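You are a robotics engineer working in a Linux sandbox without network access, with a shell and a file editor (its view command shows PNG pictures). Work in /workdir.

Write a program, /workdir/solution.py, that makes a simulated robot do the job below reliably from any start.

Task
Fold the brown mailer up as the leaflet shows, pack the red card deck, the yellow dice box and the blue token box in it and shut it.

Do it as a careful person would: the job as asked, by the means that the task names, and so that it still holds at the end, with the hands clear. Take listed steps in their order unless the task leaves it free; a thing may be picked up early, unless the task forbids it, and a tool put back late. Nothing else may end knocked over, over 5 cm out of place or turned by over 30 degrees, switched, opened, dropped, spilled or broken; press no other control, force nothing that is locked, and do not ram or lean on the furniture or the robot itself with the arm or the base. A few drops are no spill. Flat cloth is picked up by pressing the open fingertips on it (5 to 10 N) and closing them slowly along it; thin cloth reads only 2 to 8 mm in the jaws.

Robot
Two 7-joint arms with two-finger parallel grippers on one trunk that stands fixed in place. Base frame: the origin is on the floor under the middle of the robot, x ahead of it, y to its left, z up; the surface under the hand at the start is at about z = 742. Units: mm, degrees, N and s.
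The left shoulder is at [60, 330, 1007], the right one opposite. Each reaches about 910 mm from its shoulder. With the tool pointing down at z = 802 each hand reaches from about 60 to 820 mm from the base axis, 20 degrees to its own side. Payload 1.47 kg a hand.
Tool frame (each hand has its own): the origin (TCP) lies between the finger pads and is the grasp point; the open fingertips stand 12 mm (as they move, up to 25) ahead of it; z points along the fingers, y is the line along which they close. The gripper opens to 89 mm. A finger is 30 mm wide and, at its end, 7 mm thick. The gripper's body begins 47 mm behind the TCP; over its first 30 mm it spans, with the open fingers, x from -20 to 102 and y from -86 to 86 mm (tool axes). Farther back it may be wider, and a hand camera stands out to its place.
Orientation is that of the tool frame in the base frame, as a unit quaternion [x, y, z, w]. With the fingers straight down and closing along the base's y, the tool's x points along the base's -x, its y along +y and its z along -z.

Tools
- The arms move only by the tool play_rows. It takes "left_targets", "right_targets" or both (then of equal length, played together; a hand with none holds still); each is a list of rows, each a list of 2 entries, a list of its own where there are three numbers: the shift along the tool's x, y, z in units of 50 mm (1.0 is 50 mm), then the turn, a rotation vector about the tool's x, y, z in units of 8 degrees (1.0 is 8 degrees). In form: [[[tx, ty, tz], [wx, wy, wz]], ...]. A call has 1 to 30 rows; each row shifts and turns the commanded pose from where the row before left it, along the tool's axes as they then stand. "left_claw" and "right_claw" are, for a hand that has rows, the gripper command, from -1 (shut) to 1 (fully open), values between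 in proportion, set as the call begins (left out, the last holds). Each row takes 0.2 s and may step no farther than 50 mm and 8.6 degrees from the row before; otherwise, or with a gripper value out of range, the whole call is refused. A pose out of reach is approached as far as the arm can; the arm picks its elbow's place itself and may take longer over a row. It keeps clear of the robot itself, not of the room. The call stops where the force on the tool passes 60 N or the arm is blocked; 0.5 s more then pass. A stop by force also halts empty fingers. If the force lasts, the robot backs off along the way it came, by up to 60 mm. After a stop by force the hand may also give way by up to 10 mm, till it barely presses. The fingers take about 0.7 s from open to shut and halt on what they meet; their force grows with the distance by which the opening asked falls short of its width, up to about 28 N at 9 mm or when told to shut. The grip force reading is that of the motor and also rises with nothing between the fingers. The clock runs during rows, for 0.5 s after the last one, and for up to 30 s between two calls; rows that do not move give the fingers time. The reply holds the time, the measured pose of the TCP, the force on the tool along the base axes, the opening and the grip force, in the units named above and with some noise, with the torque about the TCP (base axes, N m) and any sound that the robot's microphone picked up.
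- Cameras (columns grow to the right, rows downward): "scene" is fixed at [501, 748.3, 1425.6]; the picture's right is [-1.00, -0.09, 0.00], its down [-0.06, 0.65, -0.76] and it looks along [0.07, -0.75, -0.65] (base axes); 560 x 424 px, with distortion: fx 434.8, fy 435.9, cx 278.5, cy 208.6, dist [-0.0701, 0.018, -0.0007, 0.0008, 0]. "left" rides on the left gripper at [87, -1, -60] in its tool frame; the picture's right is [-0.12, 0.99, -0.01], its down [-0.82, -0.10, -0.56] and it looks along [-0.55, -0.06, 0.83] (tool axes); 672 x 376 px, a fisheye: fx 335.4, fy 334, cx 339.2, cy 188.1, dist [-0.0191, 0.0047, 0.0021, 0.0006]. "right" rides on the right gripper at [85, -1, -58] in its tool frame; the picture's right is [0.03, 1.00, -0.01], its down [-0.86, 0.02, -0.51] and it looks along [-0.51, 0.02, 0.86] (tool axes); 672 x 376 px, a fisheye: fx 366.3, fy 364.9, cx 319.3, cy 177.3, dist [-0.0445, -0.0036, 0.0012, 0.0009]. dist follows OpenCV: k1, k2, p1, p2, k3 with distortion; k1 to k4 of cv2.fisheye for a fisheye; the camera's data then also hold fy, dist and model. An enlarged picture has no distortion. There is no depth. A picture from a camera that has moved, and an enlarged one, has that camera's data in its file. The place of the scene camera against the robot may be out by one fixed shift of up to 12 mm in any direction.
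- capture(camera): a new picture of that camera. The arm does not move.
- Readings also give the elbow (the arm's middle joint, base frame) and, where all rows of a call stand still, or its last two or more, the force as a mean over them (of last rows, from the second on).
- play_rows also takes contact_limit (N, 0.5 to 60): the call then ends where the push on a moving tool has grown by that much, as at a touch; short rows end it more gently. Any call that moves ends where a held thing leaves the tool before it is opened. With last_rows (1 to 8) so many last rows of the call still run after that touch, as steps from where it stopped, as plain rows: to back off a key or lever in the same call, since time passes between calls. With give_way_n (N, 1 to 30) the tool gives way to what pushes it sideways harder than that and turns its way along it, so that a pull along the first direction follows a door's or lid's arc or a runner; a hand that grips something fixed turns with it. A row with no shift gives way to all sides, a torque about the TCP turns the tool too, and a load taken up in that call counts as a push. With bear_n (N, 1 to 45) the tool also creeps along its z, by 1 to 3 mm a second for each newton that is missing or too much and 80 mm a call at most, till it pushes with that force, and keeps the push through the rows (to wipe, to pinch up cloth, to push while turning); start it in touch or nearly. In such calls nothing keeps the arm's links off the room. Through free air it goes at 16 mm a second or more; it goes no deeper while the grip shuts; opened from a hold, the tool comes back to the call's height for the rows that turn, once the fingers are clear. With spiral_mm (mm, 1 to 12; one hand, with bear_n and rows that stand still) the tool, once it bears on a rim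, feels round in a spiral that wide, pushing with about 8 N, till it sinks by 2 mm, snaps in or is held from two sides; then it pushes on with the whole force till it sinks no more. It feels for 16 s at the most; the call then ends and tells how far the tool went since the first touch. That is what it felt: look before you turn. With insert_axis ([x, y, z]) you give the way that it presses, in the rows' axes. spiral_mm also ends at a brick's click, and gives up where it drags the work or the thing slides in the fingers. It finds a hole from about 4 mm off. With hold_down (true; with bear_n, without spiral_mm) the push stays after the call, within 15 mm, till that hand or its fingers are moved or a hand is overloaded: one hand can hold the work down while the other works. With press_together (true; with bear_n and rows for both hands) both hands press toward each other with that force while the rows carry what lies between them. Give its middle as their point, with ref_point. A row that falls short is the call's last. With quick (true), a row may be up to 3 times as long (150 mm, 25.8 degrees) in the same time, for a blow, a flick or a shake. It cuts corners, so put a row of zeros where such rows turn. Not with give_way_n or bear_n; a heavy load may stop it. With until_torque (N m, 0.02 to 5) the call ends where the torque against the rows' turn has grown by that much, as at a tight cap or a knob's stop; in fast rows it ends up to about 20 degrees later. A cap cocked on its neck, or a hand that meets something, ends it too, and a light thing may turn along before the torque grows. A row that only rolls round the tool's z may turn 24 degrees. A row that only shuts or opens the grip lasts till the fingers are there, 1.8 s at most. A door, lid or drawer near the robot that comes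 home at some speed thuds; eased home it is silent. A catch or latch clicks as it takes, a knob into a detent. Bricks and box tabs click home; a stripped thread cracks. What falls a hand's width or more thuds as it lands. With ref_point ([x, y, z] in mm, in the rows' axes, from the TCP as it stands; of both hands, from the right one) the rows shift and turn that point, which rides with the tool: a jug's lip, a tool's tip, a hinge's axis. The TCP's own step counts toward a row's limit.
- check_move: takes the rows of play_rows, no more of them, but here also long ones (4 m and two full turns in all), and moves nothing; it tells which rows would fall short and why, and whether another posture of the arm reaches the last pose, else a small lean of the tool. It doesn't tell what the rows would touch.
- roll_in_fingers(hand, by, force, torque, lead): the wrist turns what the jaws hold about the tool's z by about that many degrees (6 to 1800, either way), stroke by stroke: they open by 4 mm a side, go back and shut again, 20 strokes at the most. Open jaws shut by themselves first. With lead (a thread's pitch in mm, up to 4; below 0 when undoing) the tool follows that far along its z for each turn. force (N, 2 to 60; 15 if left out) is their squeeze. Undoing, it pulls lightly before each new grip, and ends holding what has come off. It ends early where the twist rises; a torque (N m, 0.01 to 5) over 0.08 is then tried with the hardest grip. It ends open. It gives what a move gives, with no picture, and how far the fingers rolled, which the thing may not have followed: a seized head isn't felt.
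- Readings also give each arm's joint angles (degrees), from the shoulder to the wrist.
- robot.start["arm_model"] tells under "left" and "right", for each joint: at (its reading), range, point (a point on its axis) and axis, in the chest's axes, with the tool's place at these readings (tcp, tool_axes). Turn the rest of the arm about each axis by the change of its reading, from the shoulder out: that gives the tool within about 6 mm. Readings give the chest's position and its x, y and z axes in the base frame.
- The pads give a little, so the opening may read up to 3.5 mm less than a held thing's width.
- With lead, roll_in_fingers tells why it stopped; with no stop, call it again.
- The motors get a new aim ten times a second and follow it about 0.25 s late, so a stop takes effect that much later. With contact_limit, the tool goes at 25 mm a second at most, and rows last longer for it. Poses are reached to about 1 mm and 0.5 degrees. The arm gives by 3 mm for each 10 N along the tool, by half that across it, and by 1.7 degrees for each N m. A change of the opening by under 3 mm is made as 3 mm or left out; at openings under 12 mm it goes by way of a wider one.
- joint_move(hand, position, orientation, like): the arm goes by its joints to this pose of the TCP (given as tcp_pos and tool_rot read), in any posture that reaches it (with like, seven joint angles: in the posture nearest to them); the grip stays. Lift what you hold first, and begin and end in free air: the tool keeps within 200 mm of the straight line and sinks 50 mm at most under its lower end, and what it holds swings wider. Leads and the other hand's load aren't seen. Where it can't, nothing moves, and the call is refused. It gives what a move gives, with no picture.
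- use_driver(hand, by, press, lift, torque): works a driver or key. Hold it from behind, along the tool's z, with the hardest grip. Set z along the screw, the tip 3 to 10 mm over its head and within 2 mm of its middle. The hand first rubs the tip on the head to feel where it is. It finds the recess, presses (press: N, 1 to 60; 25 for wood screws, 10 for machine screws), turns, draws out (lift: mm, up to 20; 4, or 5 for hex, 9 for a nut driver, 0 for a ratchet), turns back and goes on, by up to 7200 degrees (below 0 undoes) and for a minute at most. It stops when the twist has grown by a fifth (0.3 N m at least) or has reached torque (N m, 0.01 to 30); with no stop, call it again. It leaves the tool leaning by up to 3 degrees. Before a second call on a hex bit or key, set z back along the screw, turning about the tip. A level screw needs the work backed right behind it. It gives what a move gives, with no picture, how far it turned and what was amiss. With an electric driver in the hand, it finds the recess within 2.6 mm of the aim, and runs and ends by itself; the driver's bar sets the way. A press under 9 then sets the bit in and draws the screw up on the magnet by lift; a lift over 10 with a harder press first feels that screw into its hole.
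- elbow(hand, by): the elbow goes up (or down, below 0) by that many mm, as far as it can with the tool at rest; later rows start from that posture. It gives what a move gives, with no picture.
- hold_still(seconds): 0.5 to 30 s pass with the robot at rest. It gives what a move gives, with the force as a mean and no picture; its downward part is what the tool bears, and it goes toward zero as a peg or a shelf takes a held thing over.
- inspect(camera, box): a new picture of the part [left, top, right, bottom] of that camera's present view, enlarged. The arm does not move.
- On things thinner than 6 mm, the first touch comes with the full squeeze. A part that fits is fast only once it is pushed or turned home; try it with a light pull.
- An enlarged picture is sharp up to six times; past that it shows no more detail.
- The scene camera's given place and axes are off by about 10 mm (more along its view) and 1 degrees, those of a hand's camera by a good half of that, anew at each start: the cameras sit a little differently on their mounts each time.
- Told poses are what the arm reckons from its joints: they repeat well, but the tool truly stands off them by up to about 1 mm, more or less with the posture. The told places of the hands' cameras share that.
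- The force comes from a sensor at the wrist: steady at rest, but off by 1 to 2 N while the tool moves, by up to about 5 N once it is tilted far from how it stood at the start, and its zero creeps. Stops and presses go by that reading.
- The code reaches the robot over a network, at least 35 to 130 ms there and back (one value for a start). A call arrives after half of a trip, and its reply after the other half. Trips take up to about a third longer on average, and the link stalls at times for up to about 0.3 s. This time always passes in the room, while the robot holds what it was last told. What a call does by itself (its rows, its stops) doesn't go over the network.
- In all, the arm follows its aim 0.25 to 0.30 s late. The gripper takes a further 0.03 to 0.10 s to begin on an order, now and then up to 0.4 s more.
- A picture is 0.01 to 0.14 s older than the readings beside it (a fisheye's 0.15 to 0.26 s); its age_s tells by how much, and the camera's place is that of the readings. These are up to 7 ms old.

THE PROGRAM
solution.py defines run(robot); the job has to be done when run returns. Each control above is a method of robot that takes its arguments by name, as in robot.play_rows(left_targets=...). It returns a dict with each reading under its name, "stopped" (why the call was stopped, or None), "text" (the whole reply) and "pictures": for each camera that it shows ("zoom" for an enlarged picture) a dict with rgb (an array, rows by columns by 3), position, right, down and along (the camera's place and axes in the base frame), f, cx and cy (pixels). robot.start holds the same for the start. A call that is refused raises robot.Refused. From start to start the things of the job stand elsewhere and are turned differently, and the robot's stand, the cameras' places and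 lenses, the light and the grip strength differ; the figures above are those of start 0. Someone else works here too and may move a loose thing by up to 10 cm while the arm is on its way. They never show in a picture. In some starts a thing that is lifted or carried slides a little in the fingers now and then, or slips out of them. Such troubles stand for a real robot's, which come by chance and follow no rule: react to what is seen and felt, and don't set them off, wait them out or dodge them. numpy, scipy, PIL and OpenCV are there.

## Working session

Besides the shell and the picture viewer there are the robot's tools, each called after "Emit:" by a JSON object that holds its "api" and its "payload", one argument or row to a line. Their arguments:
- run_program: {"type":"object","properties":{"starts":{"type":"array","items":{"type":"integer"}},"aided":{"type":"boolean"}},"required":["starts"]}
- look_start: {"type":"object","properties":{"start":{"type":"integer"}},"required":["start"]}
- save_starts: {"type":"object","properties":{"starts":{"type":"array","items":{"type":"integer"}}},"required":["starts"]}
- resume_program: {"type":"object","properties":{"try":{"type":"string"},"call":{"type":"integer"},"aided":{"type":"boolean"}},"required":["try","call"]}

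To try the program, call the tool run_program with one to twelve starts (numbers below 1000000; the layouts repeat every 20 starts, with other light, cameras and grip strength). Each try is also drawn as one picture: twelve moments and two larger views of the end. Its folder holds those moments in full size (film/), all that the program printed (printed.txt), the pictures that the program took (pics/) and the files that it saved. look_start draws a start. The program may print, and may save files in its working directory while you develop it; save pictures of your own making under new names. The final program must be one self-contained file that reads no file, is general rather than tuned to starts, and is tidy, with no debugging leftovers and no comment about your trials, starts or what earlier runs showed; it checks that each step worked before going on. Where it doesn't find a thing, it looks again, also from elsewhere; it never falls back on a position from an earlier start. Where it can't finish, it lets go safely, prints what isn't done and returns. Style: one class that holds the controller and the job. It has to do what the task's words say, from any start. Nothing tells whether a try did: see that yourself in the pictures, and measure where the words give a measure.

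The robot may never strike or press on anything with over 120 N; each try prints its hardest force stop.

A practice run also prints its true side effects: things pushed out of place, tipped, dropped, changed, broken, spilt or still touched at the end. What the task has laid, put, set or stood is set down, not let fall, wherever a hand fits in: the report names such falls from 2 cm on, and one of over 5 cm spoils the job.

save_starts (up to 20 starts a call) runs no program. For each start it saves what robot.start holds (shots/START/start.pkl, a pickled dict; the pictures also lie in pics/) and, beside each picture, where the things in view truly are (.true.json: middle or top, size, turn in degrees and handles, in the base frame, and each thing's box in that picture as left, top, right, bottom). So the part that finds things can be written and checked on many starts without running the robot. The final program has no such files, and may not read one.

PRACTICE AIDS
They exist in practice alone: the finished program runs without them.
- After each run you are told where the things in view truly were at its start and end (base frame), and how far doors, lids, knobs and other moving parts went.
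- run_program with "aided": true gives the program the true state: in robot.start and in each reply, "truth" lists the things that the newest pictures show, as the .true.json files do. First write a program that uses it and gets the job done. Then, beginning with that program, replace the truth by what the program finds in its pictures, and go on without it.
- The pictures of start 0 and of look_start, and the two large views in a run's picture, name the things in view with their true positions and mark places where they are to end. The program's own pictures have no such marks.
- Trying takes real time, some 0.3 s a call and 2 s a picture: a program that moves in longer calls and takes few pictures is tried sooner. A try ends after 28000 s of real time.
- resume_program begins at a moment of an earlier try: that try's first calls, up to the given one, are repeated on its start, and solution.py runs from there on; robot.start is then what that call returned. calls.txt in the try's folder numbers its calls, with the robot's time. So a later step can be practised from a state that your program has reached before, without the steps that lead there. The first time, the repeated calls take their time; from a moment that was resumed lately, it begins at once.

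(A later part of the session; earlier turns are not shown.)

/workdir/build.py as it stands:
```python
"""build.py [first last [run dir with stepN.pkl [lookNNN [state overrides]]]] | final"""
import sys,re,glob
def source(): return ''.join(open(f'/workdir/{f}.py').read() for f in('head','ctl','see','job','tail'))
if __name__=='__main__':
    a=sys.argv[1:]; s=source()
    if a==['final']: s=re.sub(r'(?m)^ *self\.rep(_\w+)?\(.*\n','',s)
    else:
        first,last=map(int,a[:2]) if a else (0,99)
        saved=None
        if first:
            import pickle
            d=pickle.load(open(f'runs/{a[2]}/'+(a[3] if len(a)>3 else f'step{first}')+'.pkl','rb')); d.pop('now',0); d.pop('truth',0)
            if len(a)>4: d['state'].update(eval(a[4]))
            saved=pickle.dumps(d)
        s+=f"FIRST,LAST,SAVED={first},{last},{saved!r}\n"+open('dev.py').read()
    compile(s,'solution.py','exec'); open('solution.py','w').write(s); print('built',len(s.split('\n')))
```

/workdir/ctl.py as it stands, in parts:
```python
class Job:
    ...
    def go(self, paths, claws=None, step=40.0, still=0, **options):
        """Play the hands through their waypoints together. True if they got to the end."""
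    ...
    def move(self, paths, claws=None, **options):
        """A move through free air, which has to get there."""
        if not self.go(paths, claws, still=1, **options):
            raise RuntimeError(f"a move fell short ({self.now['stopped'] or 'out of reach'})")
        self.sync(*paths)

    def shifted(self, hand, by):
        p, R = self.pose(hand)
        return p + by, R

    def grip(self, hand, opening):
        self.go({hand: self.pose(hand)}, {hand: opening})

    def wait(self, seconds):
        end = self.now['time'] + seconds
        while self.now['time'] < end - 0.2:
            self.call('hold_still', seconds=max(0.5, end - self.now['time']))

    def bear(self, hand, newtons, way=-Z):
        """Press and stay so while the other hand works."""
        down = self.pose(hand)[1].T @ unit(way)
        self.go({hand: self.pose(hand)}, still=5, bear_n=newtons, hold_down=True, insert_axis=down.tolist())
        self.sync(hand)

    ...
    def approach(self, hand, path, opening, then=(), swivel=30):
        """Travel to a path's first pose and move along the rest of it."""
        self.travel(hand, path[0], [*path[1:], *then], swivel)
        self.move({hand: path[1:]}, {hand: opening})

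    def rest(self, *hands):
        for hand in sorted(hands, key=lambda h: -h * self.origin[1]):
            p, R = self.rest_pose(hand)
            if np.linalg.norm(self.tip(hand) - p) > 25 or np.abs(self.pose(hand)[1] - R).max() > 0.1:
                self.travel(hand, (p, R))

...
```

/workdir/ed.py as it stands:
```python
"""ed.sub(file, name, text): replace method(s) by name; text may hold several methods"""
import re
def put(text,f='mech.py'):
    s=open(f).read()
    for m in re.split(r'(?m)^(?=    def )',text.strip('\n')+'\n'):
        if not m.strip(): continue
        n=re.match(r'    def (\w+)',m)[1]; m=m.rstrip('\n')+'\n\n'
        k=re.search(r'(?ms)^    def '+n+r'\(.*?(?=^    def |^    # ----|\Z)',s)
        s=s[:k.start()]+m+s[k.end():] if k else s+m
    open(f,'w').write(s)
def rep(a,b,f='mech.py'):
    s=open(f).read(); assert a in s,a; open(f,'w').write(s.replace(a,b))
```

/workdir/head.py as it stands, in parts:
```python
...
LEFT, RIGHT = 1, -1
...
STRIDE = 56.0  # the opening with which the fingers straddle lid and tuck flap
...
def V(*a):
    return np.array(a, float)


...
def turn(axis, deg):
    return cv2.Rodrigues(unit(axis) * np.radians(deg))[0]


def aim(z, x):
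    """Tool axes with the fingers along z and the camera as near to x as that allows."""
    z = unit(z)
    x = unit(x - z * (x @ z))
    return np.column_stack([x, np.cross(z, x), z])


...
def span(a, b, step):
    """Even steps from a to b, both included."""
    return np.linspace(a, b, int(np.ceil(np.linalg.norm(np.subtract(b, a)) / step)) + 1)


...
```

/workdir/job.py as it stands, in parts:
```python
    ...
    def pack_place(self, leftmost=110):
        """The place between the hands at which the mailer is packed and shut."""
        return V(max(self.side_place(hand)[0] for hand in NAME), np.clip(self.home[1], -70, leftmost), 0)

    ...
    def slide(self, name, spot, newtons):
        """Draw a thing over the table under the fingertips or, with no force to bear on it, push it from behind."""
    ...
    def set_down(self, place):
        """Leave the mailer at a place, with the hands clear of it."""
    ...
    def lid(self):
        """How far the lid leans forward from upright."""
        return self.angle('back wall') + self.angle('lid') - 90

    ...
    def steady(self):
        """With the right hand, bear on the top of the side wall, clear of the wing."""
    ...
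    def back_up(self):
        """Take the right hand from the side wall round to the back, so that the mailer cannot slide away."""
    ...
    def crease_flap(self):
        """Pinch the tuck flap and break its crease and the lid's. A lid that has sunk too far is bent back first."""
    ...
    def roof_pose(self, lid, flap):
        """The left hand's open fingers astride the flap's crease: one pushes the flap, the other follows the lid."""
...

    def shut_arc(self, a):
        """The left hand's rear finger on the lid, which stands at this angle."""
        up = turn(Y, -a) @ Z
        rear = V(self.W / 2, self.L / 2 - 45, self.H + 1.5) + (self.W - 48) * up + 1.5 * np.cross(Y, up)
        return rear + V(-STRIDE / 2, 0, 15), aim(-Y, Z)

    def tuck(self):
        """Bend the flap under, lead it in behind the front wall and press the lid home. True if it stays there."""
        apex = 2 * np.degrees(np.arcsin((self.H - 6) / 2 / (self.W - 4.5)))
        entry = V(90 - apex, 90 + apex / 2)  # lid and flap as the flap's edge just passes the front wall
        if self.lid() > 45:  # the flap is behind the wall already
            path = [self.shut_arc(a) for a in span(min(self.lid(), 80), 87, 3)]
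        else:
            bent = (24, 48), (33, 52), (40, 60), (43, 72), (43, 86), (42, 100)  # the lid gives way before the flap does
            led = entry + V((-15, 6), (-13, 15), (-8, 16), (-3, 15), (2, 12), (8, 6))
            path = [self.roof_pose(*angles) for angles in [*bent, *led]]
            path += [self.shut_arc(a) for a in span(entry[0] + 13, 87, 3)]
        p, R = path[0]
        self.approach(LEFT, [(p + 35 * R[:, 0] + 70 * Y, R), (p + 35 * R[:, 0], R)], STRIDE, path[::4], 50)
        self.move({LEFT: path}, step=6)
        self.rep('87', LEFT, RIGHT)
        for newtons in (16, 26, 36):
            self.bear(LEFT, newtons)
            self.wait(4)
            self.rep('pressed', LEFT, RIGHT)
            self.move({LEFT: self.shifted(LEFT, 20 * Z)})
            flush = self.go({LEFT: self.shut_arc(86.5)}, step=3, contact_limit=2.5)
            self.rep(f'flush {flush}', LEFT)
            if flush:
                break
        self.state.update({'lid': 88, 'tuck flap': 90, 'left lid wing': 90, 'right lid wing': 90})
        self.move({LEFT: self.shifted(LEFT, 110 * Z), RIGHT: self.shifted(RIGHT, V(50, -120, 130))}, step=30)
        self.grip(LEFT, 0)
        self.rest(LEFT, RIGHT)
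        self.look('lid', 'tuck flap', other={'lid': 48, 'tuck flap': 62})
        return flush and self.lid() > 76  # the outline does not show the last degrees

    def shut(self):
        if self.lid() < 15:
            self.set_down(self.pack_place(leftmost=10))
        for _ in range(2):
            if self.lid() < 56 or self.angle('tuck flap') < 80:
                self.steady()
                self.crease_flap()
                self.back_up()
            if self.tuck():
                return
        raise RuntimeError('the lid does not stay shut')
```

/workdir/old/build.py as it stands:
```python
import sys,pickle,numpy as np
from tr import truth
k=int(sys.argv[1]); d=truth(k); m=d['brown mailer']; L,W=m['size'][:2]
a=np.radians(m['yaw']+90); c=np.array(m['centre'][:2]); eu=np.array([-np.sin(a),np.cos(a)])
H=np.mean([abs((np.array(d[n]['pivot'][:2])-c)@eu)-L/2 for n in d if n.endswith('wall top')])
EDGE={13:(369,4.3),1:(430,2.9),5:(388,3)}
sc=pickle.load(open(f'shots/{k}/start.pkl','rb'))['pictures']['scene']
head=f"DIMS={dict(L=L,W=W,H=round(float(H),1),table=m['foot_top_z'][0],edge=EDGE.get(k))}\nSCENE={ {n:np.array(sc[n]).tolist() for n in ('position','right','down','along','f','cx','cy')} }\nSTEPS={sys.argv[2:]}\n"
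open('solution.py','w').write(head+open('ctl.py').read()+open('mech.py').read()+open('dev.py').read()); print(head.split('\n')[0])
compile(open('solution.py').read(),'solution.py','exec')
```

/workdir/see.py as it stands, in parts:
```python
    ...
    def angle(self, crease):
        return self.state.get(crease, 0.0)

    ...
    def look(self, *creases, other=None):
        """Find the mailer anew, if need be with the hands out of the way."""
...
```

```bash
cd /workdir && python3 - <<'E'
from ed import *
put('''
    def shut_arc(self, a):
        """The rear one of the left hand's wide-open fingers on the lid, which stands at this angle."""
        up = turn(Y, -a) @ Z
        rear = V(self.W / 2, self.L / 2 - 52, self.H + 1.5) + (self.W - 50) * up + 1.5 * np.cross(Y, up)
        return rear + V(-39, 0, 15), aim(-Y, Z)

    def tuck(self):
        """Bend the flap under and lead it in behind the front wall."""
        apex = 2 * np.degrees(np.arcsin((self.H - 6) / 2 / (self.W - 4.5)))
        entry = V(90 - apex, 90 + apex / 2)  # lid and flap as the flap's edge just passes the front wall
        bent = (24, 48), (33, 52), (40, 60), (43, 72), (43, 86), (42, 100)  # the lid gives way before the flap does
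        led = entry + V((-14, 6), (-9, 9), (-3, 9), (2, 8), (8, 5), (14, -2), (20, -8))
        path = [self.roof_pose(*angles) for angles in [*bent, *led]]
        p, R = path[0]
        self.approach(LEFT, [(p + 35 * R[:, 0] + 70 * Y, R), (p + 35 * R[:, 0], R)], STRIDE, [*path[::3], self.shut_arc(87)], 50)
        self.move({LEFT: path[:9]}, step=6)
        self.rep('entry', LEFT, RIGHT)
        self.move({LEFT: path[9:]}, step=6)
        self.rep('in', LEFT, RIGHT)

    def shut(self):
        if self.lid() < 15:
            self.set_down(self.pack_place(leftmost=10))
        for _ in range(2):
            if self.lid() < 56 or self.angle('tuck flap') < 80:
                self.steady()
                self.crease_flap()
                self.back_up()
                self.tuck()
            else:  # the flap is behind the wall already
                p, R = self.shut_arc(78)
                self.approach(LEFT, [(p + V(0, 70, 70), R), (p + 50 * Z, R)], 78, [(p, R)], 50)
            if self.press_home():
                return
        raise RuntimeError('the lid does not stay shut')
''','job.py')
rep('''    def shut(self):''','''    def press_home(self):
        """Press the lid down, harder each time, and feel whether it has stayed there. True if it is shut."""
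        self.move({LEFT: [self.shut_arc(a) for a in span(78, 87, 3)]}, {LEFT: 78}, step=10)
        self.rep('87', LEFT, RIGHT)
        for newtons in (18, 27, 36):
            self.bear(LEFT, newtons)
            self.wait(4)
            self.rep('pressed', LEFT, RIGHT)
            self.move({LEFT: self.shifted(LEFT, 20 * Z)})
            flush = self.go({LEFT: self.shut_arc(86.5)}, step=3, contact_limit=2.5)
            self.rep(f'flush {flush}', LEFT)
            if flush:
                break
        self.state.update({'lid': 88, 'tuck flap': 90, 'left lid wing': 90, 'right lid wing': 90})
        self.move({LEFT: self.shifted(LEFT, 110 * Z), RIGHT: self.shifted(RIGHT, V(50, -120, 130))}, step=30)
        self.grip(LEFT, 0)
        self.rest(LEFT, RIGHT)
        self.look('lid', 'tuck flap', other={'lid': 52, 'tuck flap': 50})
        return flush and self.lid() > 76  # the outline does not show the last degrees

    def shut(self):''','job.py')
E
python3 build.py 13 13 066_start32 look482; grep "== 13" runs/06[146]_*/log.txt | sed 's/runs.//; s/.log.txt.*call//' | tr '\n' ';'
```

```text
built 1651
061_start14 504;061_start16 516;061_start19 520;061_start20 527;061_start21 433;061_start23 529;061_start24 447;061_start25 453;061_start26 524;061_start27 477;064_start22 445;064_start28 447;064_start30 459;064_start31 526;064_start35 498;064_start37 504;064_start38 464;064_start39 476;066_start29 501;066_start32 439;066_start33 636;066_start34 456;066_start36 479;066_start40 473;066_start44 506;066_start45 452;066_start46 512;066_start47 492;
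```

Emit:
{"api": "resume_program", "payload": {
  "try": "066_start32",
  "call": 482,
  "aided": true
}}

```text
start 32: the program ran to its end; ended at 814 s after 40 calls; force stops 0; side effects: none; picture: runs/086_start32/film.png
truly, at the start (base frame, mm): brown mailer middle [555.0, -46.0, 748.0], turned -107.0 degrees; red card deck middle [728.0, -399.0, 754.0], turned -27.0 degrees; brown mailer inside top [558.0, -47.0, 749.0], turned -107.0 degrees; yellow dice box middle [525.0, 363.0, 754.0], turned -9.0 degrees; blue token box middle [638.0, -293.0, 754.0], turned -155.0 degrees; brown mailer left front ear middle [505.0, 96.0, 748.0], turned to -0.0 degrees (shut 90.0, open 0.0); brown mailer right inner wall middle [494.0, -246.0, 748.0], turned to 0.0 degrees (shut 90.0, open 0.0); brown mailer front wall middle [469.0, -20.0, 748.0], turned to 0.0 degrees (shut 90.0, open 0.0); brown mailer right wall top middle [505.0, -211.0, 748.0], turned to 0.0 degrees (shut 90.0, open 0.0); brown mailer right front ear middle [435.0, -137.0, 748.0], turned to -0.0 degrees (shut 90.0, open 0.0); brown mailer right outer wall middle [516.0, -175.0, 748.0], turned to -0.0 degrees (shut 90.0, open 0.0); brown mailer left outer wall middle [594.0, 83.0, 748.0], turned to -0.0 degrees (shut 90.0, open 0.0); brown mailer left wall top middle [604.0, 119.0, 748.0], turned to 0.0 degrees (shut 90.0, open 0.0); brown mailer right back ear middle [604.0, -188.0, 748.0], turned to 0.0 degrees (shut 90.0, open 0.0); brown mailer left inner wall middle [615.0, 154.0, 748.0], turned to 0.0 degrees (shut 90.0, open 0.0); brown mailer left back ear middle [674.0, 45.0, 748.0], turned to 0.0 degrees (shut 90.0, open 0.0)
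truly, at the end (base frame, mm): brown mailer left wall top middle [482.0, 44.0, 816.0], turned to 85.6 degrees (shut 90.0, open 0.0); brown mailer right wall top middle [490.0, -150.0, 817.0], turned to 84.7 degrees (shut 90.0, open 0.0); brown mailer right lid wing middle [490.0, -140.0, 792.0], turned to 94.6 degrees (shut 90.0, open 0.0); brown mailer left lid wing middle [482.0, 33.0, 792.0], turned to 96.7 degrees (shut 90.0, open 0.0); brown mailer left outer wall middle [481.0, 48.0, 782.0], turned to 89.6 degrees (shut 90.0, open 0.0); brown mailer right outer wall middle [490.0, -153.0, 782.0], turned to 89.6 degrees (shut 90.0, open 0.0); brown mailer left inner wall middle [482.0, 40.0, 783.0], turned to 93.8 degrees (shut 90.0, open 0.0); brown mailer right inner wall middle [490.0, -146.0, 783.0], turned to 94.7 degrees (shut 90.0, open 0.0); brown mailer lid middle [486.0, -53.0, 817.0], turned to 87.8 degrees (shut 90.0, open 0.0); brown mailer tuck flap middle [433.0, -55.0, 787.0], turned to 91.8 degrees (shut 90.0, open 0.0); brown mailer front wall middle [430.0, -55.0, 782.0], turned to 89.3 degrees (shut 90.0, open 0.0); brown mailer back wall middle [540.0, -51.0, 782.0], turned to 91.1 degrees (shut 90.0, open 0.0)
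truly, parts that move: brown mailer left front ear turns from 90 (shut) to 0 (open) degrees: -0 at the start, -0 to -0 on the way, -0 at the end; brown mailer right inner wall turns from 90 (shut) to 0 (open) degrees: 0 at the start, 0 to 94.7 on the way, 94.7 at the end; brown mailer front wall turns from 90 (shut) to 0 (open) degrees: 0 at the start, 0 to 90.6 on the way, 89.3 at the end; brown mailer right wall top turns from 90 (shut) to 0 (open) degrees: 0 at the start, 0 to 84.7 on the way, 84.7 at the end; brown mailer right front ear turns from 90 (shut) to 0 (open) degrees: -0 at the start, -0 to -0 on the way, -0 at the end; brown mailer right outer wall turns from 90 (shut) to 0 (open) degrees: -0 at the start, -0 to 90.3 on the way, 89.6 at the end; brown mailer left outer wall turns from 90 (shut) to 0 (open) degrees: -0 at the start, -0 to 90.3 on the way, 89.6 at the end; brown mailer left wall top turns from 90 (shut) to 0 (open) degrees: 0 at the start, 0 to 85.6 on the way, 85.6 at the end
cpu 1
```

```bash
cd /workdir && cut -c1-220 runs/086_start32/log.txt | sed 's/LWT=86//; s/RWT=85//; s/LLW=97//; s/RLW=95//; s/[LR]IW=9.//g; s/  */ /g' | tail -n +7 | head -14; python3 build.py
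```

```text
[22 778s] LOOK 0.80 [496.7 -50.9 -1.3] err[-1.3 -1.9 0.7] L=23 TF=44 LWT=90(86) (94) LLW=92(97) RWT=90(85) (95) RLW=89(95)
[23 780s] backed r:[68.6 69.1 41.6] f[-0.6 1.2 -0.5] o0 L=24 TF=46 M=[-1.7 1.9 1.6] 1 t0
[26 791s] entry l:[-18.2 55.1 111.8] f[-4.3 0. 2.1] o56 r:[70.2 68.4 42.2] f[2.4 0.6 0.4] o0 L=57 TF=115 M=[-0.7 1.9 1.6] 0 t0
[27 793s] in l:[-24.9 54.8 99.5] f[-4.4 0.1 5.6] o57 r:[69.7 68.6 42.2] f[1.8 0.3 0.6] o0 L=68 TF=105 M=[0.3 1.9 1.6] 0 t0
[28 795s] 87 l:[-42. 49.3 88.5] f[-1. -0.2 4.2] o78 r:[68.6 69.1 41.6] f[-0.8 1.3 0.2] o0 L=86 TF=93 M=[-10.6 -2.3 1.6] 4 t0
[30 801s] pressed l:[-42.2 48.4 86.8] f[-2.4 1.6 17.7] o78 r:[68.4 69.1 41.7] f[-0.8 1.2 0.1] o0 L=88 TF=92 M=[-10.6 -2.3 1.6] 4 t0
[32 803s] flush True l:[-43.2 47.7 90.5] f[-0.9 -0.6 0.2] o78 L=88 TF=92 M=[-10.6 -2.3 1.6] 4 t0
[40 814s] LOOK 0.99 [485.1 -53.3 2.4] err[-0.9 -0.3 -0.6] L=85 TF=88(92) LWT=90(86) (94) LLW=90(97) RWT=90(85) (95) RLW=90(95)
built 1651
```

```bash
cd /workdir && sed -i 's/(self.W - 50) \* up/(self.W - 56) * up/' job.py
python3 build.py
```

```text
built 1651
```

Emit:
{"api": "run_program", "payload": {
  "starts": [33,41,43,44,42,48,49,50,51,52,55,57],
  "aided": true
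}}

```text
start 33: the program ran to its end; ended at 805 s after 525 calls; force stops 0; side effects: none; picture: runs/087_start33/film.png
truly, at the start (base frame, mm): brown mailer middle [457.0, 5.0, 735.0], turned -78.0 degrees; red card deck middle [532.0, -316.0, 742.0], turned 134.0 degrees; brown mailer inside top [461.0, 6.0, 737.0], turned -78.0 degrees; yellow dice box middle [571.0, 452.0, 742.0], turned 62.0 degrees; blue token box middle [725.0, -213.0, 742.0], turned 17.0 degrees; brown mailer right inner wall middle [502.0, -205.0, 735.0], turned to 0.0 degrees (shut 90.0, open 0.0); brown mailer right wall top middle [494.0, -170.0, 735.0], turned to 0.0 degrees (shut 90.0, open 0.0); brown mailer right outer wall middle [487.0, -134.0, 735.0], turned to -0.0 degrees (shut 90.0, open 0.0); brown mailer right front ear middle [397.0, -141.0, 735.0], turned to -0.0 degrees (shut 90.0, open 0.0); brown mailer right back ear middle [572.0, -104.0, 735.0], turned to 0.0 degrees (shut 90.0, open 0.0); brown mailer left outer wall middle [427.0, 143.0, 735.0], turned to -0.0 degrees (shut 90.0, open 0.0); brown mailer left wall top middle [420.0, 179.0, 735.0], turned to 0.0 degrees (shut 90.0, open 0.0); brown mailer left back ear middle [517.0, 151.0, 735.0], turned to 0.0 degrees (shut 90.0, open 0.0); brown mailer left inner wall middle [412.0, 214.0, 735.0], turned to 0.0 degrees (shut 90.0, open 0.0); brown mailer left front ear middle [342.0, 113.0, 735.0], turned to -0.0 degrees (shut 90.0, open 0.0); brown mailer back wall middle [546.0, 24.0, 735.0], turned to -0.0 degrees (shut 90.0, open 0.0)
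truly, at the end (base frame, mm): brown mailer right wall top middle [482.0, -109.0, 802.0], turned to 86.8 degrees (shut 90.0, open 0.0); brown mailer left wall top middle [478.0, 101.0, 802.0], turned to 87.0 degrees (shut 90.0, open 0.0); brown mailer right lid wing middle [483.0, -98.0, 777.0], turned to 94.9 degrees (shut 90.0, open 0.0); brown mailer left lid wing middle [479.0, 91.0, 777.0], turned to 94.5 degrees (shut 90.0, open 0.0); brown mailer right outer wall middle [482.0, -112.0, 769.0], turned to 89.6 degrees (shut 90.0, open 0.0); brown mailer right inner wall middle [482.0, -105.0, 769.0], turned to 92.6 degrees (shut 90.0, open 0.0); brown mailer left outer wall middle [478.0, 104.0, 769.0], turned to 89.6 degrees (shut 90.0, open 0.0); brown mailer left inner wall middle [478.0, 97.0, 769.0], turned to 92.4 degrees (shut 90.0, open 0.0); brown mailer lid middle [480.0, -4.0, 801.0], turned to 89.2 degrees (shut 90.0, open 0.0); brown mailer tuck flap middle [425.0, -5.0, 771.0], turned to 90.4 degrees (shut 90.0, open 0.0); brown mailer front wall middle [422.0, -5.0, 768.0], turned to 89.2 degrees (shut 90.0, open 0.0); brown mailer back wall middle [537.0, -3.0, 769.0], turned to 91.1 degrees (shut 90.0, open 0.0)
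truly, parts that move: brown mailer right inner wall turns from 90 (shut) to 0 (open) degrees: 0 at the start, 0 to 109.7 on the way, 92.6 at the end; brown mailer right wall top turns from 90 (shut) to 0 (open) degrees: 0 at the start, -0.1 to 98.8 on the way, 86.8 at the end; brown mailer right outer wall turns from 90 (shut) to 0 (open) degrees: -0 at the start, -0 to 90.4 on the way, 89.6 at the end; brown mailer right front ear turns from 90 (shut) to 0 (open) degrees: -0 at the start, -78.9 to 154.1 on the way, 89.5 at the end; brown mailer right back ear turns from 90 (shut) to 0 (open) degrees: 0 at the start, -31.4 to 145.9 on the way, 89.5 at the end; brown mailer left outer wall turns from 90 (shut) to 0 (open) degrees: -0 at the start, -0 to 90.4 on the way, 89.6 at the end; brown mailer left wall top turns from 90 (shut) to 0 (open) degrees: 0 at the start, 0 to 98.7 on the way, 87 at the end; brown mailer left back ear turns from 90 (shut) to 0 (open) degrees: 0 at the start, -31.4 to 146.9 on the way, 89.5 at the end
cpu 34

start 41: the program ran to its end; ended at 821 s after 539 calls; force stops 1, the hardest at 60 N; side effects: none; picture: runs/087_start41/film.png
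truly, at the start (base frame, mm): brown mailer middle [529.0, -87.0, 732.0], turned -93.0 degrees; red card deck middle [639.0, 283.0, 739.0], turned 34.0 degrees; brown mailer inside top [533.0, -88.0, 733.0], turned -93.0 degrees; yellow dice box middle [715.0, -290.0, 738.0], turned -2.0 degrees; blue token box middle [616.0, -442.0, 738.0], turned -3.0 degrees; brown mailer left front ear middle [446.0, 36.0, 732.0], turned to -0.0 degrees (shut 90.0, open 0.0); brown mailer left wall top middle [539.0, 86.0, 732.0], turned to 0.0 degrees (shut 90.0, open 0.0); brown mailer left inner wall middle [541.0, 125.0, 732.0], turned to 0.0 degrees (shut 90.0, open 0.0); brown mailer left outer wall middle [536.0, 46.0, 732.0], turned to -0.0 degrees (shut 90.0, open 0.0); brown mailer front wall middle [439.0, -82.0, 732.0], turned to -0.0 degrees (shut 90.0, open 0.0); brown mailer left back ear middle [625.0, 26.0, 732.0], turned to 0.0 degrees (shut 90.0, open 0.0); brown mailer right inner wall middle [517.0, -300.0, 732.0], turned to 0.0 degrees (shut 90.0, open 0.0); brown mailer right wall top middle [519.0, -261.0, 732.0], turned to 0.0 degrees (shut 90.0, open 0.0); brown mailer right front ear middle [433.0, -200.0, 732.0], turned to -0.0 degrees (shut 90.0, open 0.0); brown mailer right outer wall middle [521.0, -221.0, 732.0], turned to -0.0 degrees (shut 90.0, open 0.0); brown mailer back wall middle [620.0, -92.0, 732.0], turned to -0.0 degrees (shut 90.0, open 0.0)
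truly, at the end (base frame, mm): brown mailer right wall top middle [504.0, -171.0, 805.0], turned to 87.9 degrees (shut 90.0, open 0.0); brown mailer left wall top middle [501.0, 17.0, 805.0], turned to 85.9 degrees (shut 90.0, open 0.0); brown mailer right lid wing middle [505.0, -160.0, 777.0], turned to 94.8 degrees (shut 90.0, open 0.0); brown mailer left lid wing middle [502.0, 7.0, 777.0], turned to 94.2 degrees (shut 90.0, open 0.0); brown mailer right outer wall middle [504.0, -174.0, 769.0], turned to 89.6 degrees (shut 90.0, open 0.0); brown mailer right inner wall middle [504.0, -167.0, 769.0], turned to 91.6 degrees (shut 90.0, open 0.0); brown mailer left outer wall middle [501.0, 21.0, 769.0], turned to 89.6 degrees (shut 90.0, open 0.0); brown mailer left inner wall middle [501.0, 14.0, 769.0], turned to 93.6 degrees (shut 90.0, open 0.0); brown mailer lid middle [503.0, -77.0, 804.0], turned to 89.6 degrees (shut 90.0, open 0.0); brown mailer tuck flap middle [451.0, -78.0, 771.0], turned to 90.1 degrees (shut 90.0, open 0.0); brown mailer front wall middle [448.0, -78.0, 768.0], turned to 89.3 degrees (shut 90.0, open 0.0); brown mailer back wall middle [556.0, -76.0, 769.0], turned to 91.0 degrees (shut 90.0, open 0.0)
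truly, parts that move: brown mailer left front ear turns from 90 (shut) to 0 (open) degrees: -0 at the start, -74.2 to 153.7 on the way, 89.5 at the end; brown mailer left wall top turns from 90 (shut) to 0 (open) degrees: 0 at the start, 0 to 98.4 on the way, 85.9 at the end; brown mailer left inner wall turns from 90 (shut) to 0 (open) degrees: 0 at the start, -0.1 to 109.7 on the way, 93.6 at the end; brown mailer left outer wall turns from 90 (shut) to 0 (open) degrees: -0 at the start, -0.2 to 90.3 on the way, 89.6 at the end; brown mailer front wall turns from 90 (shut) to 0 (open) degrees: -0 at the start, -0 to 160.4 on the way, 89.3 at the end; brown mailer left back ear turns from 90 (shut) to 0 (open) degrees: 0 at the start, -25.3 to 143 on the way, 90 at the end; brown mailer right inner wall turns from 90 (shut) to 0 (open) degrees: 0 at the start, 0 to 109.5 on the way, 91.6 at the end; brown mailer right wall top turns from 90 (shut) to 0 (open) degrees: 0 at the start, -0.1 to 99.4 on the way, 87.9 at the end
cpu 34

start 43: the program ran to its end; ended at 845 s after 555 calls; force stops 0; side effects: none; picture: runs/087_start43/film.png
truly, at the start (base frame, mm): brown mailer middle [553.0, -158.0, 743.0], turned -100.0 degrees; red card deck middle [626.0, -414.0, 749.0], turned 124.0 degrees; brown mailer inside top [557.0, -159.0, 745.0], turned -100.0 degrees; yellow dice box middle [468.0, -482.0, 750.0], turned -12.0 degrees; blue token box middle [826.0, 52.0, 750.0], turned -38.0 degrees; brown mailer left front ear middle [485.0, -29.0, 743.0], turned to -0.0 degrees (shut 90.0, open 0.0); brown mailer left outer wall middle [576.0, -32.0, 743.0], turned to -0.0 degrees (shut 90.0, open 0.0); brown mailer left wall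 top middle [582.0, 6.0, 743.0], turned to 0.0 degrees (shut 90.0, open 0.0); brown mailer left inner wall middle [589.0, 43.0, 743.0], turned to 0.0 degrees (shut 90.0, open 0.0); brown mailer front wall middle [464.0, -142.0, 743.0], turned to 0.0 degrees (shut 90.0, open 0.0); energy drink can middle [411.0, -677.0, 803.0], turned 9.0 degrees; brown mailer left back ear middle [661.0, -61.0, 743.0], turned to 0.0 degrees (shut 90.0, open 0.0); paperback middle [564.0, -708.0, 831.0], turned -108.0 degrees; brown mailer right inner wall middle [516.0, -359.0, 743.0], turned to 0.0 degrees (shut 90.0, open 0.0); brown mailer back wall middle [642.0, -174.0, 743.0], turned to -0.0 degrees (shut 90.0, open 0.0); brown mailer right wall top middle [523.0, -322.0, 743.0], turned to 0.0 degrees (shut 90.0, open 0.0)
truly, at the end (base frame, mm): brown mailer right wall top middle [542.0, -165.0, 812.0], turned to 89.8 degrees (shut 90.0, open 0.0); brown mailer left wall top middle [536.0, 16.0, 813.0], turned to 81.2 degrees (shut 90.0, open 0.0); brown mailer right lid wing middle [542.0, -154.0, 787.0], turned to 95.8 degrees (shut 90.0, open 0.0); brown mailer left lid wing middle [537.0, 6.0, 787.0], turned to 94.5 degrees (shut 90.0, open 0.0); brown mailer right outer wall middle [543.0, -168.0, 778.0], turned to 89.6 degrees (shut 90.0, open 0.0); brown mailer left outer wall middle [536.0, 19.0, 778.0], turned to 89.7 degrees (shut 90.0, open 0.0); brown mailer right inner wall middle [542.0, -161.0, 778.0], turned to 89.6 degrees (shut 90.0, open 0.0); brown mailer left inner wall middle [536.0, 12.0, 779.0], turned to 98.2 degrees (shut 90.0, open 0.0); brown mailer lid middle [539.0, -74.0, 813.0], turned to 88.2 degrees (shut 90.0, open 0.0); brown mailer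 tuck flap middle [485.0, -76.0, 782.0], turned to 91.4 degrees (shut 90.0, open 0.0); brown mailer front wall middle [483.0, -76.0, 777.0], turned to 89.3 degrees (shut 90.0, open 0.0); brown mailer back wall middle [595.0, -72.0, 778.0], turned to 91.1 degrees (shut 90.0, open 0.0)
truly, parts that move: brown mailer left front ear turns from 90 (shut) to 0 (open) degrees: -0 at the start, -78.9 to 155.8 on the way, 89.5 at the end; brown mailer left outer wall turns from 90 (shut) to 0 (open) degrees: -0 at the start, -0.4 to 90.3 on the way, 89.7 at the end; brown mailer left wall top turns from 90 (shut) to 0 (open) degrees: 0 at the start, 0 to 98.2 on the way, 81.2 at the end; brown mailer left inner wall turns from 90 (shut) to 0 (open) degrees: 0 at the start, 0 to 108.5 on the way, 98.2 at the end; brown mailer front wall turns from 90 (shut) to 0 (open) degrees: 0 at the start, 0 to 161.7 on the way, 89.3 at the end; brown mailer left back ear turns from 90 (shut) to 0 (open) degrees: 0 at the start, -77.7 to 146.4 on the way, 89.5 at the end; brown mailer right inner wall turns from 90 (shut) to 0 (open) degrees: 0 at the start, 0 to 110.4 on the way, 89.6 at the end; brown mailer back wall turns from 90 (shut) to 0 (open) degrees: -0 at the start, -0 to 162.3 on the way, 91.1 at the end
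cpu 36

start 44: the program ran to its end; ended at 758 s after 502 calls; force stops 0; side effects: none; picture: runs/087_start44/film.png
truly, at the start (base frame, mm): brown mailer middle [586.0, 144.0, 743.0], turned -89.0 degrees; red card deck middle [473.0, -225.0, 750.0], turned 118.0 degrees; brown mailer inside top [591.0, 144.0, 745.0], turned -89.0 degrees; yellow dice box middle [685.0, -250.0, 750.0], turned -68.0 degrees; blue token box middle [714.0, 395.0, 750.0], turned -130.0 degrees; brown mailer front wall middle [491.0, 142.0, 743.0], turned to 0.0 degrees (shut 90.0, open 0.0); brown mailer left front ear middle [490.0, 256.0, 743.0], turned to -0.0 degrees (shut 90.0, open 0.0); brown mailer right inner wall middle [590.0, -56.0, 743.0], turned to 0.0 degrees (shut 90.0, open 0.0); energy drink can middle [457.0, -413.0, 803.0], turned -53.0 degrees; brown mailer right front ear middle [494.0, 27.0, 743.0], turned to -0.0 degrees (shut 90.0, open 0.0); brown mailer right wall top middle [590.0, -19.0, 743.0], turned to 0.0 degrees (shut 90.0, open 0.0); brown mailer left outer wall middle [584.0, 269.0, 743.0], turned to -0.0 degrees (shut 90.0, open 0.0); brown mailer right outer wall middle [589.0, 18.0, 743.0], turned to -0.0 degrees (shut 90.0, open 0.0); brown mailer left wall top middle [583.0, 307.0, 743.0], turned to 0.0 degrees (shut 90.0, open 0.0); brown mailer left inner wall middle [582.0, 344.0, 743.0], turned to 0.0 degrees (shut 90.0, open 0.0); brown mailer back wall middle [682.0, 146.0, 743.0], turned to -0.0 degrees (shut 90.0, open 0.0)
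truly, at the end (base frame, mm): brown mailer right wall top middle [485.0, -84.0, 812.0], turned to 87.9 degrees (shut 90.0, open 0.0); brown mailer left wall top middle [477.0, 91.0, 812.0], turned to 87.6 degrees (shut 90.0, open 0.0); brown mailer right lid wing middle [485.0, -74.0, 786.0], turned to 95.2 degrees (shut 90.0, open 0.0); brown mailer left lid wing middle [478.0, 81.0, 786.0], turned to 95.2 degrees (shut 90.0, open 0.0); brown mailer right outer wall middle [485.0, -88.0, 778.0], turned to 89.6 degrees (shut 90.0, open 0.0); brown mailer left outer wall middle [477.0, 94.0, 778.0], turned to 89.6 degrees (shut 90.0, open 0.0); brown mailer right inner wall middle [485.0, -81.0, 779.0], turned to 91.5 degrees (shut 90.0, open 0.0); brown mailer left inner wall middle [477.0, 87.0, 779.0], turned to 91.8 degrees (shut 90.0, open 0.0); brown mailer lid middle [481.0, 3.0, 812.0], turned to 89.1 degrees (shut 90.0, open 0.0); energy drink can middle [457.0, -413.0, 803.0], turned -53.0 degrees; brown mailer tuck flap middle [422.0, 1.0, 781.0], turned to 90.5 degrees (shut 90.0, open 0.0); brown mailer front wall middle [419.0, 1.0, 777.0], turned to 89.2 degrees (shut 90.0, open 0.0); brown mailer back wall middle [541.0, 6.0, 778.0], turned to 91.1 degrees (shut 90.0, open 0.0)
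truly, parts that move: brown mailer front wall turns from 90 (shut) to 0 (open) degrees: 0 at the start, 0 to 161.9 on the way, 89.2 at the end; brown mailer left front ear turns from 90 (shut) to 0 (open) degrees: -0 at the start, -78.9 to 153.7 on the way, 89.5 at the end; brown mailer right inner wall turns from 90 (shut) to 0 (open) degrees: 0 at the start, 0 to 109.1 on the way, 91.5 at the end; brown mailer right front ear turns from 90 (shut) to 0 (open) degrees: -0 at the start, -78.9 to 153.3 on the way, 89.5 at the end; brown mailer right wall top turns from 90 (shut) to 0 (open) degrees: 0 at the start, -0.1 to 98.5 on the way, 87.9 at the end; brown mailer left outer wall turns from 90 (shut) to 0 (open) degrees: -0 at the start, -0 to 90.4 on the way, 89.6 at the end; brown mailer right outer wall turns from 90 (shut) to 0 (open) degrees: -0 at the start, -0 to 90.4 on the way, 89.6 at the end; brown mailer left wall top turns from 90 (shut) to 0 (open) degrees: 0 at the start, 0 to 99.2 on the way, 87.6 at the end
cpu 32

start 42: the program ran to its end; ended at 717 s after 487 calls; force stops 0; side effects: none; picture: runs/087_start42/film.png
truly, at the start (base frame, mm): brown mailer middle [563.0, 63.0, 735.0], turned -58.0 degrees; red card deck middle [647.0, -353.0, 742.0], turned 108.0 degrees; brown mailer inside top [567.0, 65.0, 737.0], turned -58.0 degrees; yellow dice box middle [644.0, -247.0, 742.0], turned 19.0 degrees; blue token box middle [672.0, 356.0, 742.0], turned -144.0 degrees; brown mailer left front ear middle [420.0, 122.0, 735.0], turned to -0.0 degrees (shut 90.0, open 0.0); brown mailer left outer wall middle [490.0, 179.0, 735.0], turned to -0.0 degrees (shut 90.0, open 0.0); brown mailer left wall top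 middle [471.0, 209.0, 735.0], turned to 0.0 degrees (shut 90.0, open 0.0); brown mailer left inner wall middle [452.0, 239.0, 735.0], turned to 0.0 degrees (shut 90.0, open 0.0); brown mailer front wall middle [487.0, 14.0, 735.0], turned to 0.0 degrees (shut 90.0, open 0.0); brown mailer left back ear middle [572.0, 217.0, 735.0], turned to 0.0 degrees (shut 90.0, open 0.0); brown mailer back wall middle [640.0, 111.0, 735.0], turned to -0.0 degrees (shut 90.0, open 0.0); brown mailer right front ear middle [555.0, -92.0, 735.0], turned to -0.0 degrees (shut 90.0, open 0.0); brown mailer left lid wing middle [653.0, 257.0, 735.0], turned to 0.0 degrees (shut 90.0, open 0.0); brown mailer lid middle [716.0, 159.0, 735.0], turned to -0.0 degrees (shut 90.0, open 0.0); brown mailer right outer wall middle [636.0, -53.0, 735.0], turned to -0.0 degrees (shut 90.0, open 0.0)
truly, at the end (base frame, mm): brown mailer right wall top middle [511.0, -98.0, 801.0], turned to 84.3 degrees (shut 90.0, open 0.0); brown mailer left wall top middle [504.0, 104.0, 801.0], turned to 86.4 degrees (shut 90.0, open 0.0); brown mailer right lid wing middle [512.0, -89.0, 777.0], turned to 91.9 degrees (shut 90.0, open 0.0); brown mailer left lid wing middle [505.0, 94.0, 777.0], turned to 94.3 degrees (shut 90.0, open 0.0); brown mailer right outer wall middle [511.0, -101.0, 768.0], turned to 89.6 degrees (shut 90.0, open 0.0); brown mailer left outer wall middle [503.0, 107.0, 768.0], turned to 89.6 degrees (shut 90.0, open 0.0); brown mailer right inner wall middle [511.0, -94.0, 769.0], turned to 95.1 degrees (shut 90.0, open 0.0); brown mailer left inner wall middle [504.0, 100.0, 769.0], turned to 93.0 degrees (shut 90.0, open 0.0); brown mailer lid middle [508.0, 3.0, 801.0],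 turned to 89.2 degrees (shut 90.0, open 0.0); brown mailer tuck flap middle [452.0, 1.0, 771.0], turned to 90.4 degrees (shut 90.0, open 0.0); brown mailer front wall middle [449.0, 1.0, 768.0], turned to 89.2 degrees (shut 90.0, open 0.0); brown mailer back wall middle [565.0, 5.0, 768.0], turned to 91.1 degrees (shut 90.0, open 0.0)
truly, parts that move: brown mailer left front ear turns from 90 (shut) to 0 (open) degrees: -0 at the start, -78.9 to 155.6 on the way, 89.5 at the end; brown mailer left outer wall turns from 90 (shut) to 0 (open) degrees: -0 at the start, -0 to 90.4 on the way, 89.6 at the end; brown mailer left wall top turns from 90 (shut) to 0 (open) degrees: 0 at the start, 0 to 98.7 on the way, 86.4 at the end; brown mailer left inner wall turns from 90 (shut) to 0 (open) degrees: 0 at the start, 0 to 109.5 on the way, 93 at the end; brown mailer front wall turns from 90 (shut) to 0 (open) degrees: 0 at the start, 0 to 161.7 on the way, 89.2 at the end; brown mailer left back ear turns from 90 (shut) to 0 (open) degrees: 0 at the start, -33.3 to 146.3 on the way, 90 at the end; brown mailer back wall turns from 90 (shut) to 0 (open) degrees: -0 at the start, -0.1 to 150.5 on the way, 91.1 at the end; brown mailer right front ear turns from 90 (shut) to 0 (open) degrees: -0 at the start, -78.9 to 156 on the way, 90 at the end
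cpu 31

start 48: the program ran to its end; ended at 800 s after 531 calls; force stops 0; side effects: none; picture: runs/087_start48/film.png
truly, at the start (base frame, mm): brown mailer middle [520.0, -38.0, 733.0], turned -122.0 degrees; red card deck middle [682.0, 248.0, 739.0], turned -121.0 degrees; brown mailer inside top [524.0, -40.0, 734.0], turned -122.0 degrees; yellow dice box middle [418.0, -390.0, 739.0], turned -47.0 degrees; blue token box middle [605.0, -364.0, 739.0], turned 143.0 degrees; brown mailer left front ear middle [502.0, 121.0, 733.0], turned to -0.0 degrees (shut 90.0, open 0.0); brown mailer front wall middle [435.0, 15.0, 733.0], turned to 0.0 degrees (shut 90.0, open 0.0); brown mailer left outer wall middle [593.0, 81.0, 733.0], turned to -0.0 degrees (shut 90.0, open 0.0); brown mailer left wall top middle [615.0, 116.0, 733.0], turned to 0.0 degrees (shut 90.0, open 0.0); brown mailer right lid wing middle [628.0, -243.0, 733.0], turned to 0.0 degrees (shut 90.0, open 0.0); brown mailer left inner wall middle [637.0, 150.0, 733.0], turned to 0.0 degrees (shut 90.0, open 0.0); brown mailer right back ear middle [539.0, -196.0, 733.0], turned to 0.0 degrees (shut 90.0, open 0.0); brown mailer right front ear middle [370.0, -92.0, 733.0], turned to -0.0 degrees (shut 90.0, open 0.0); paperback middle [636.0, -625.0, 820.0], turned 106.0 degrees; brown mailer left back ear middle [670.0, 17.0, 733.0], turned to 0.0 degrees (shut 90.0, open 0.0); brown mailer right inner wall middle [404.0, -226.0, 733.0], turned to 0.0 degrees (shut 90.0, open 0.0)
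truly, at the end (base frame, mm): brown mailer right wall top middle [491.0, -138.0, 809.0], turned to 89.0 degrees (shut 90.0, open 0.0); brown mailer left wall top middle [488.0, 57.0, 809.0], turned to 85.5 degrees (shut 90.0, open 0.0); brown mailer right front ear middle [456.0, -139.0, 770.0], turned to 89.6 degrees (shut 90.0, open 0.0); brown mailer right lid wing middle [491.0, -128.0, 780.0], turned to 94.1 degrees (shut 90.0, open 0.0); brown mailer left lid wing middle [489.0, 46.0, 780.0], turned to 95.6 degrees (shut 90.0, open 0.0); brown mailer right outer wall middle [491.0, -141.0, 771.0], turned to 89.6 degrees (shut 90.0, open 0.0); brown mailer left outer wall middle [488.0, 61.0, 771.0], turned to 89.7 degrees (shut 90.0, open 0.0); brown mailer right inner wall middle [491.0, -134.0, 771.0], turned to 90.5 degrees (shut 90.0, open 0.0); brown mailer left inner wall middle [488.0, 54.0, 772.0], turned to 93.9 degrees (shut 90.0, open 0.0); brown mailer lid middle [490.0, -40.0, 809.0], turned to 88.9 degrees (shut 90.0, open 0.0); brown mailer tuck flap middle [430.0, -41.0, 774.0], turned to 90.8 degrees (shut 90.0, open 0.0); brown mailer front wall middle [427.0, -41.0, 770.0], turned to 89.3 degrees (shut 90.0, open 0.0); brown mailer back wall middle [551.0, -39.0, 771.0], turned to 91.0 degrees (shut 90.0, open 0.0); canister middle [397.0, -588.0, 814.0], turned -68.0 degrees
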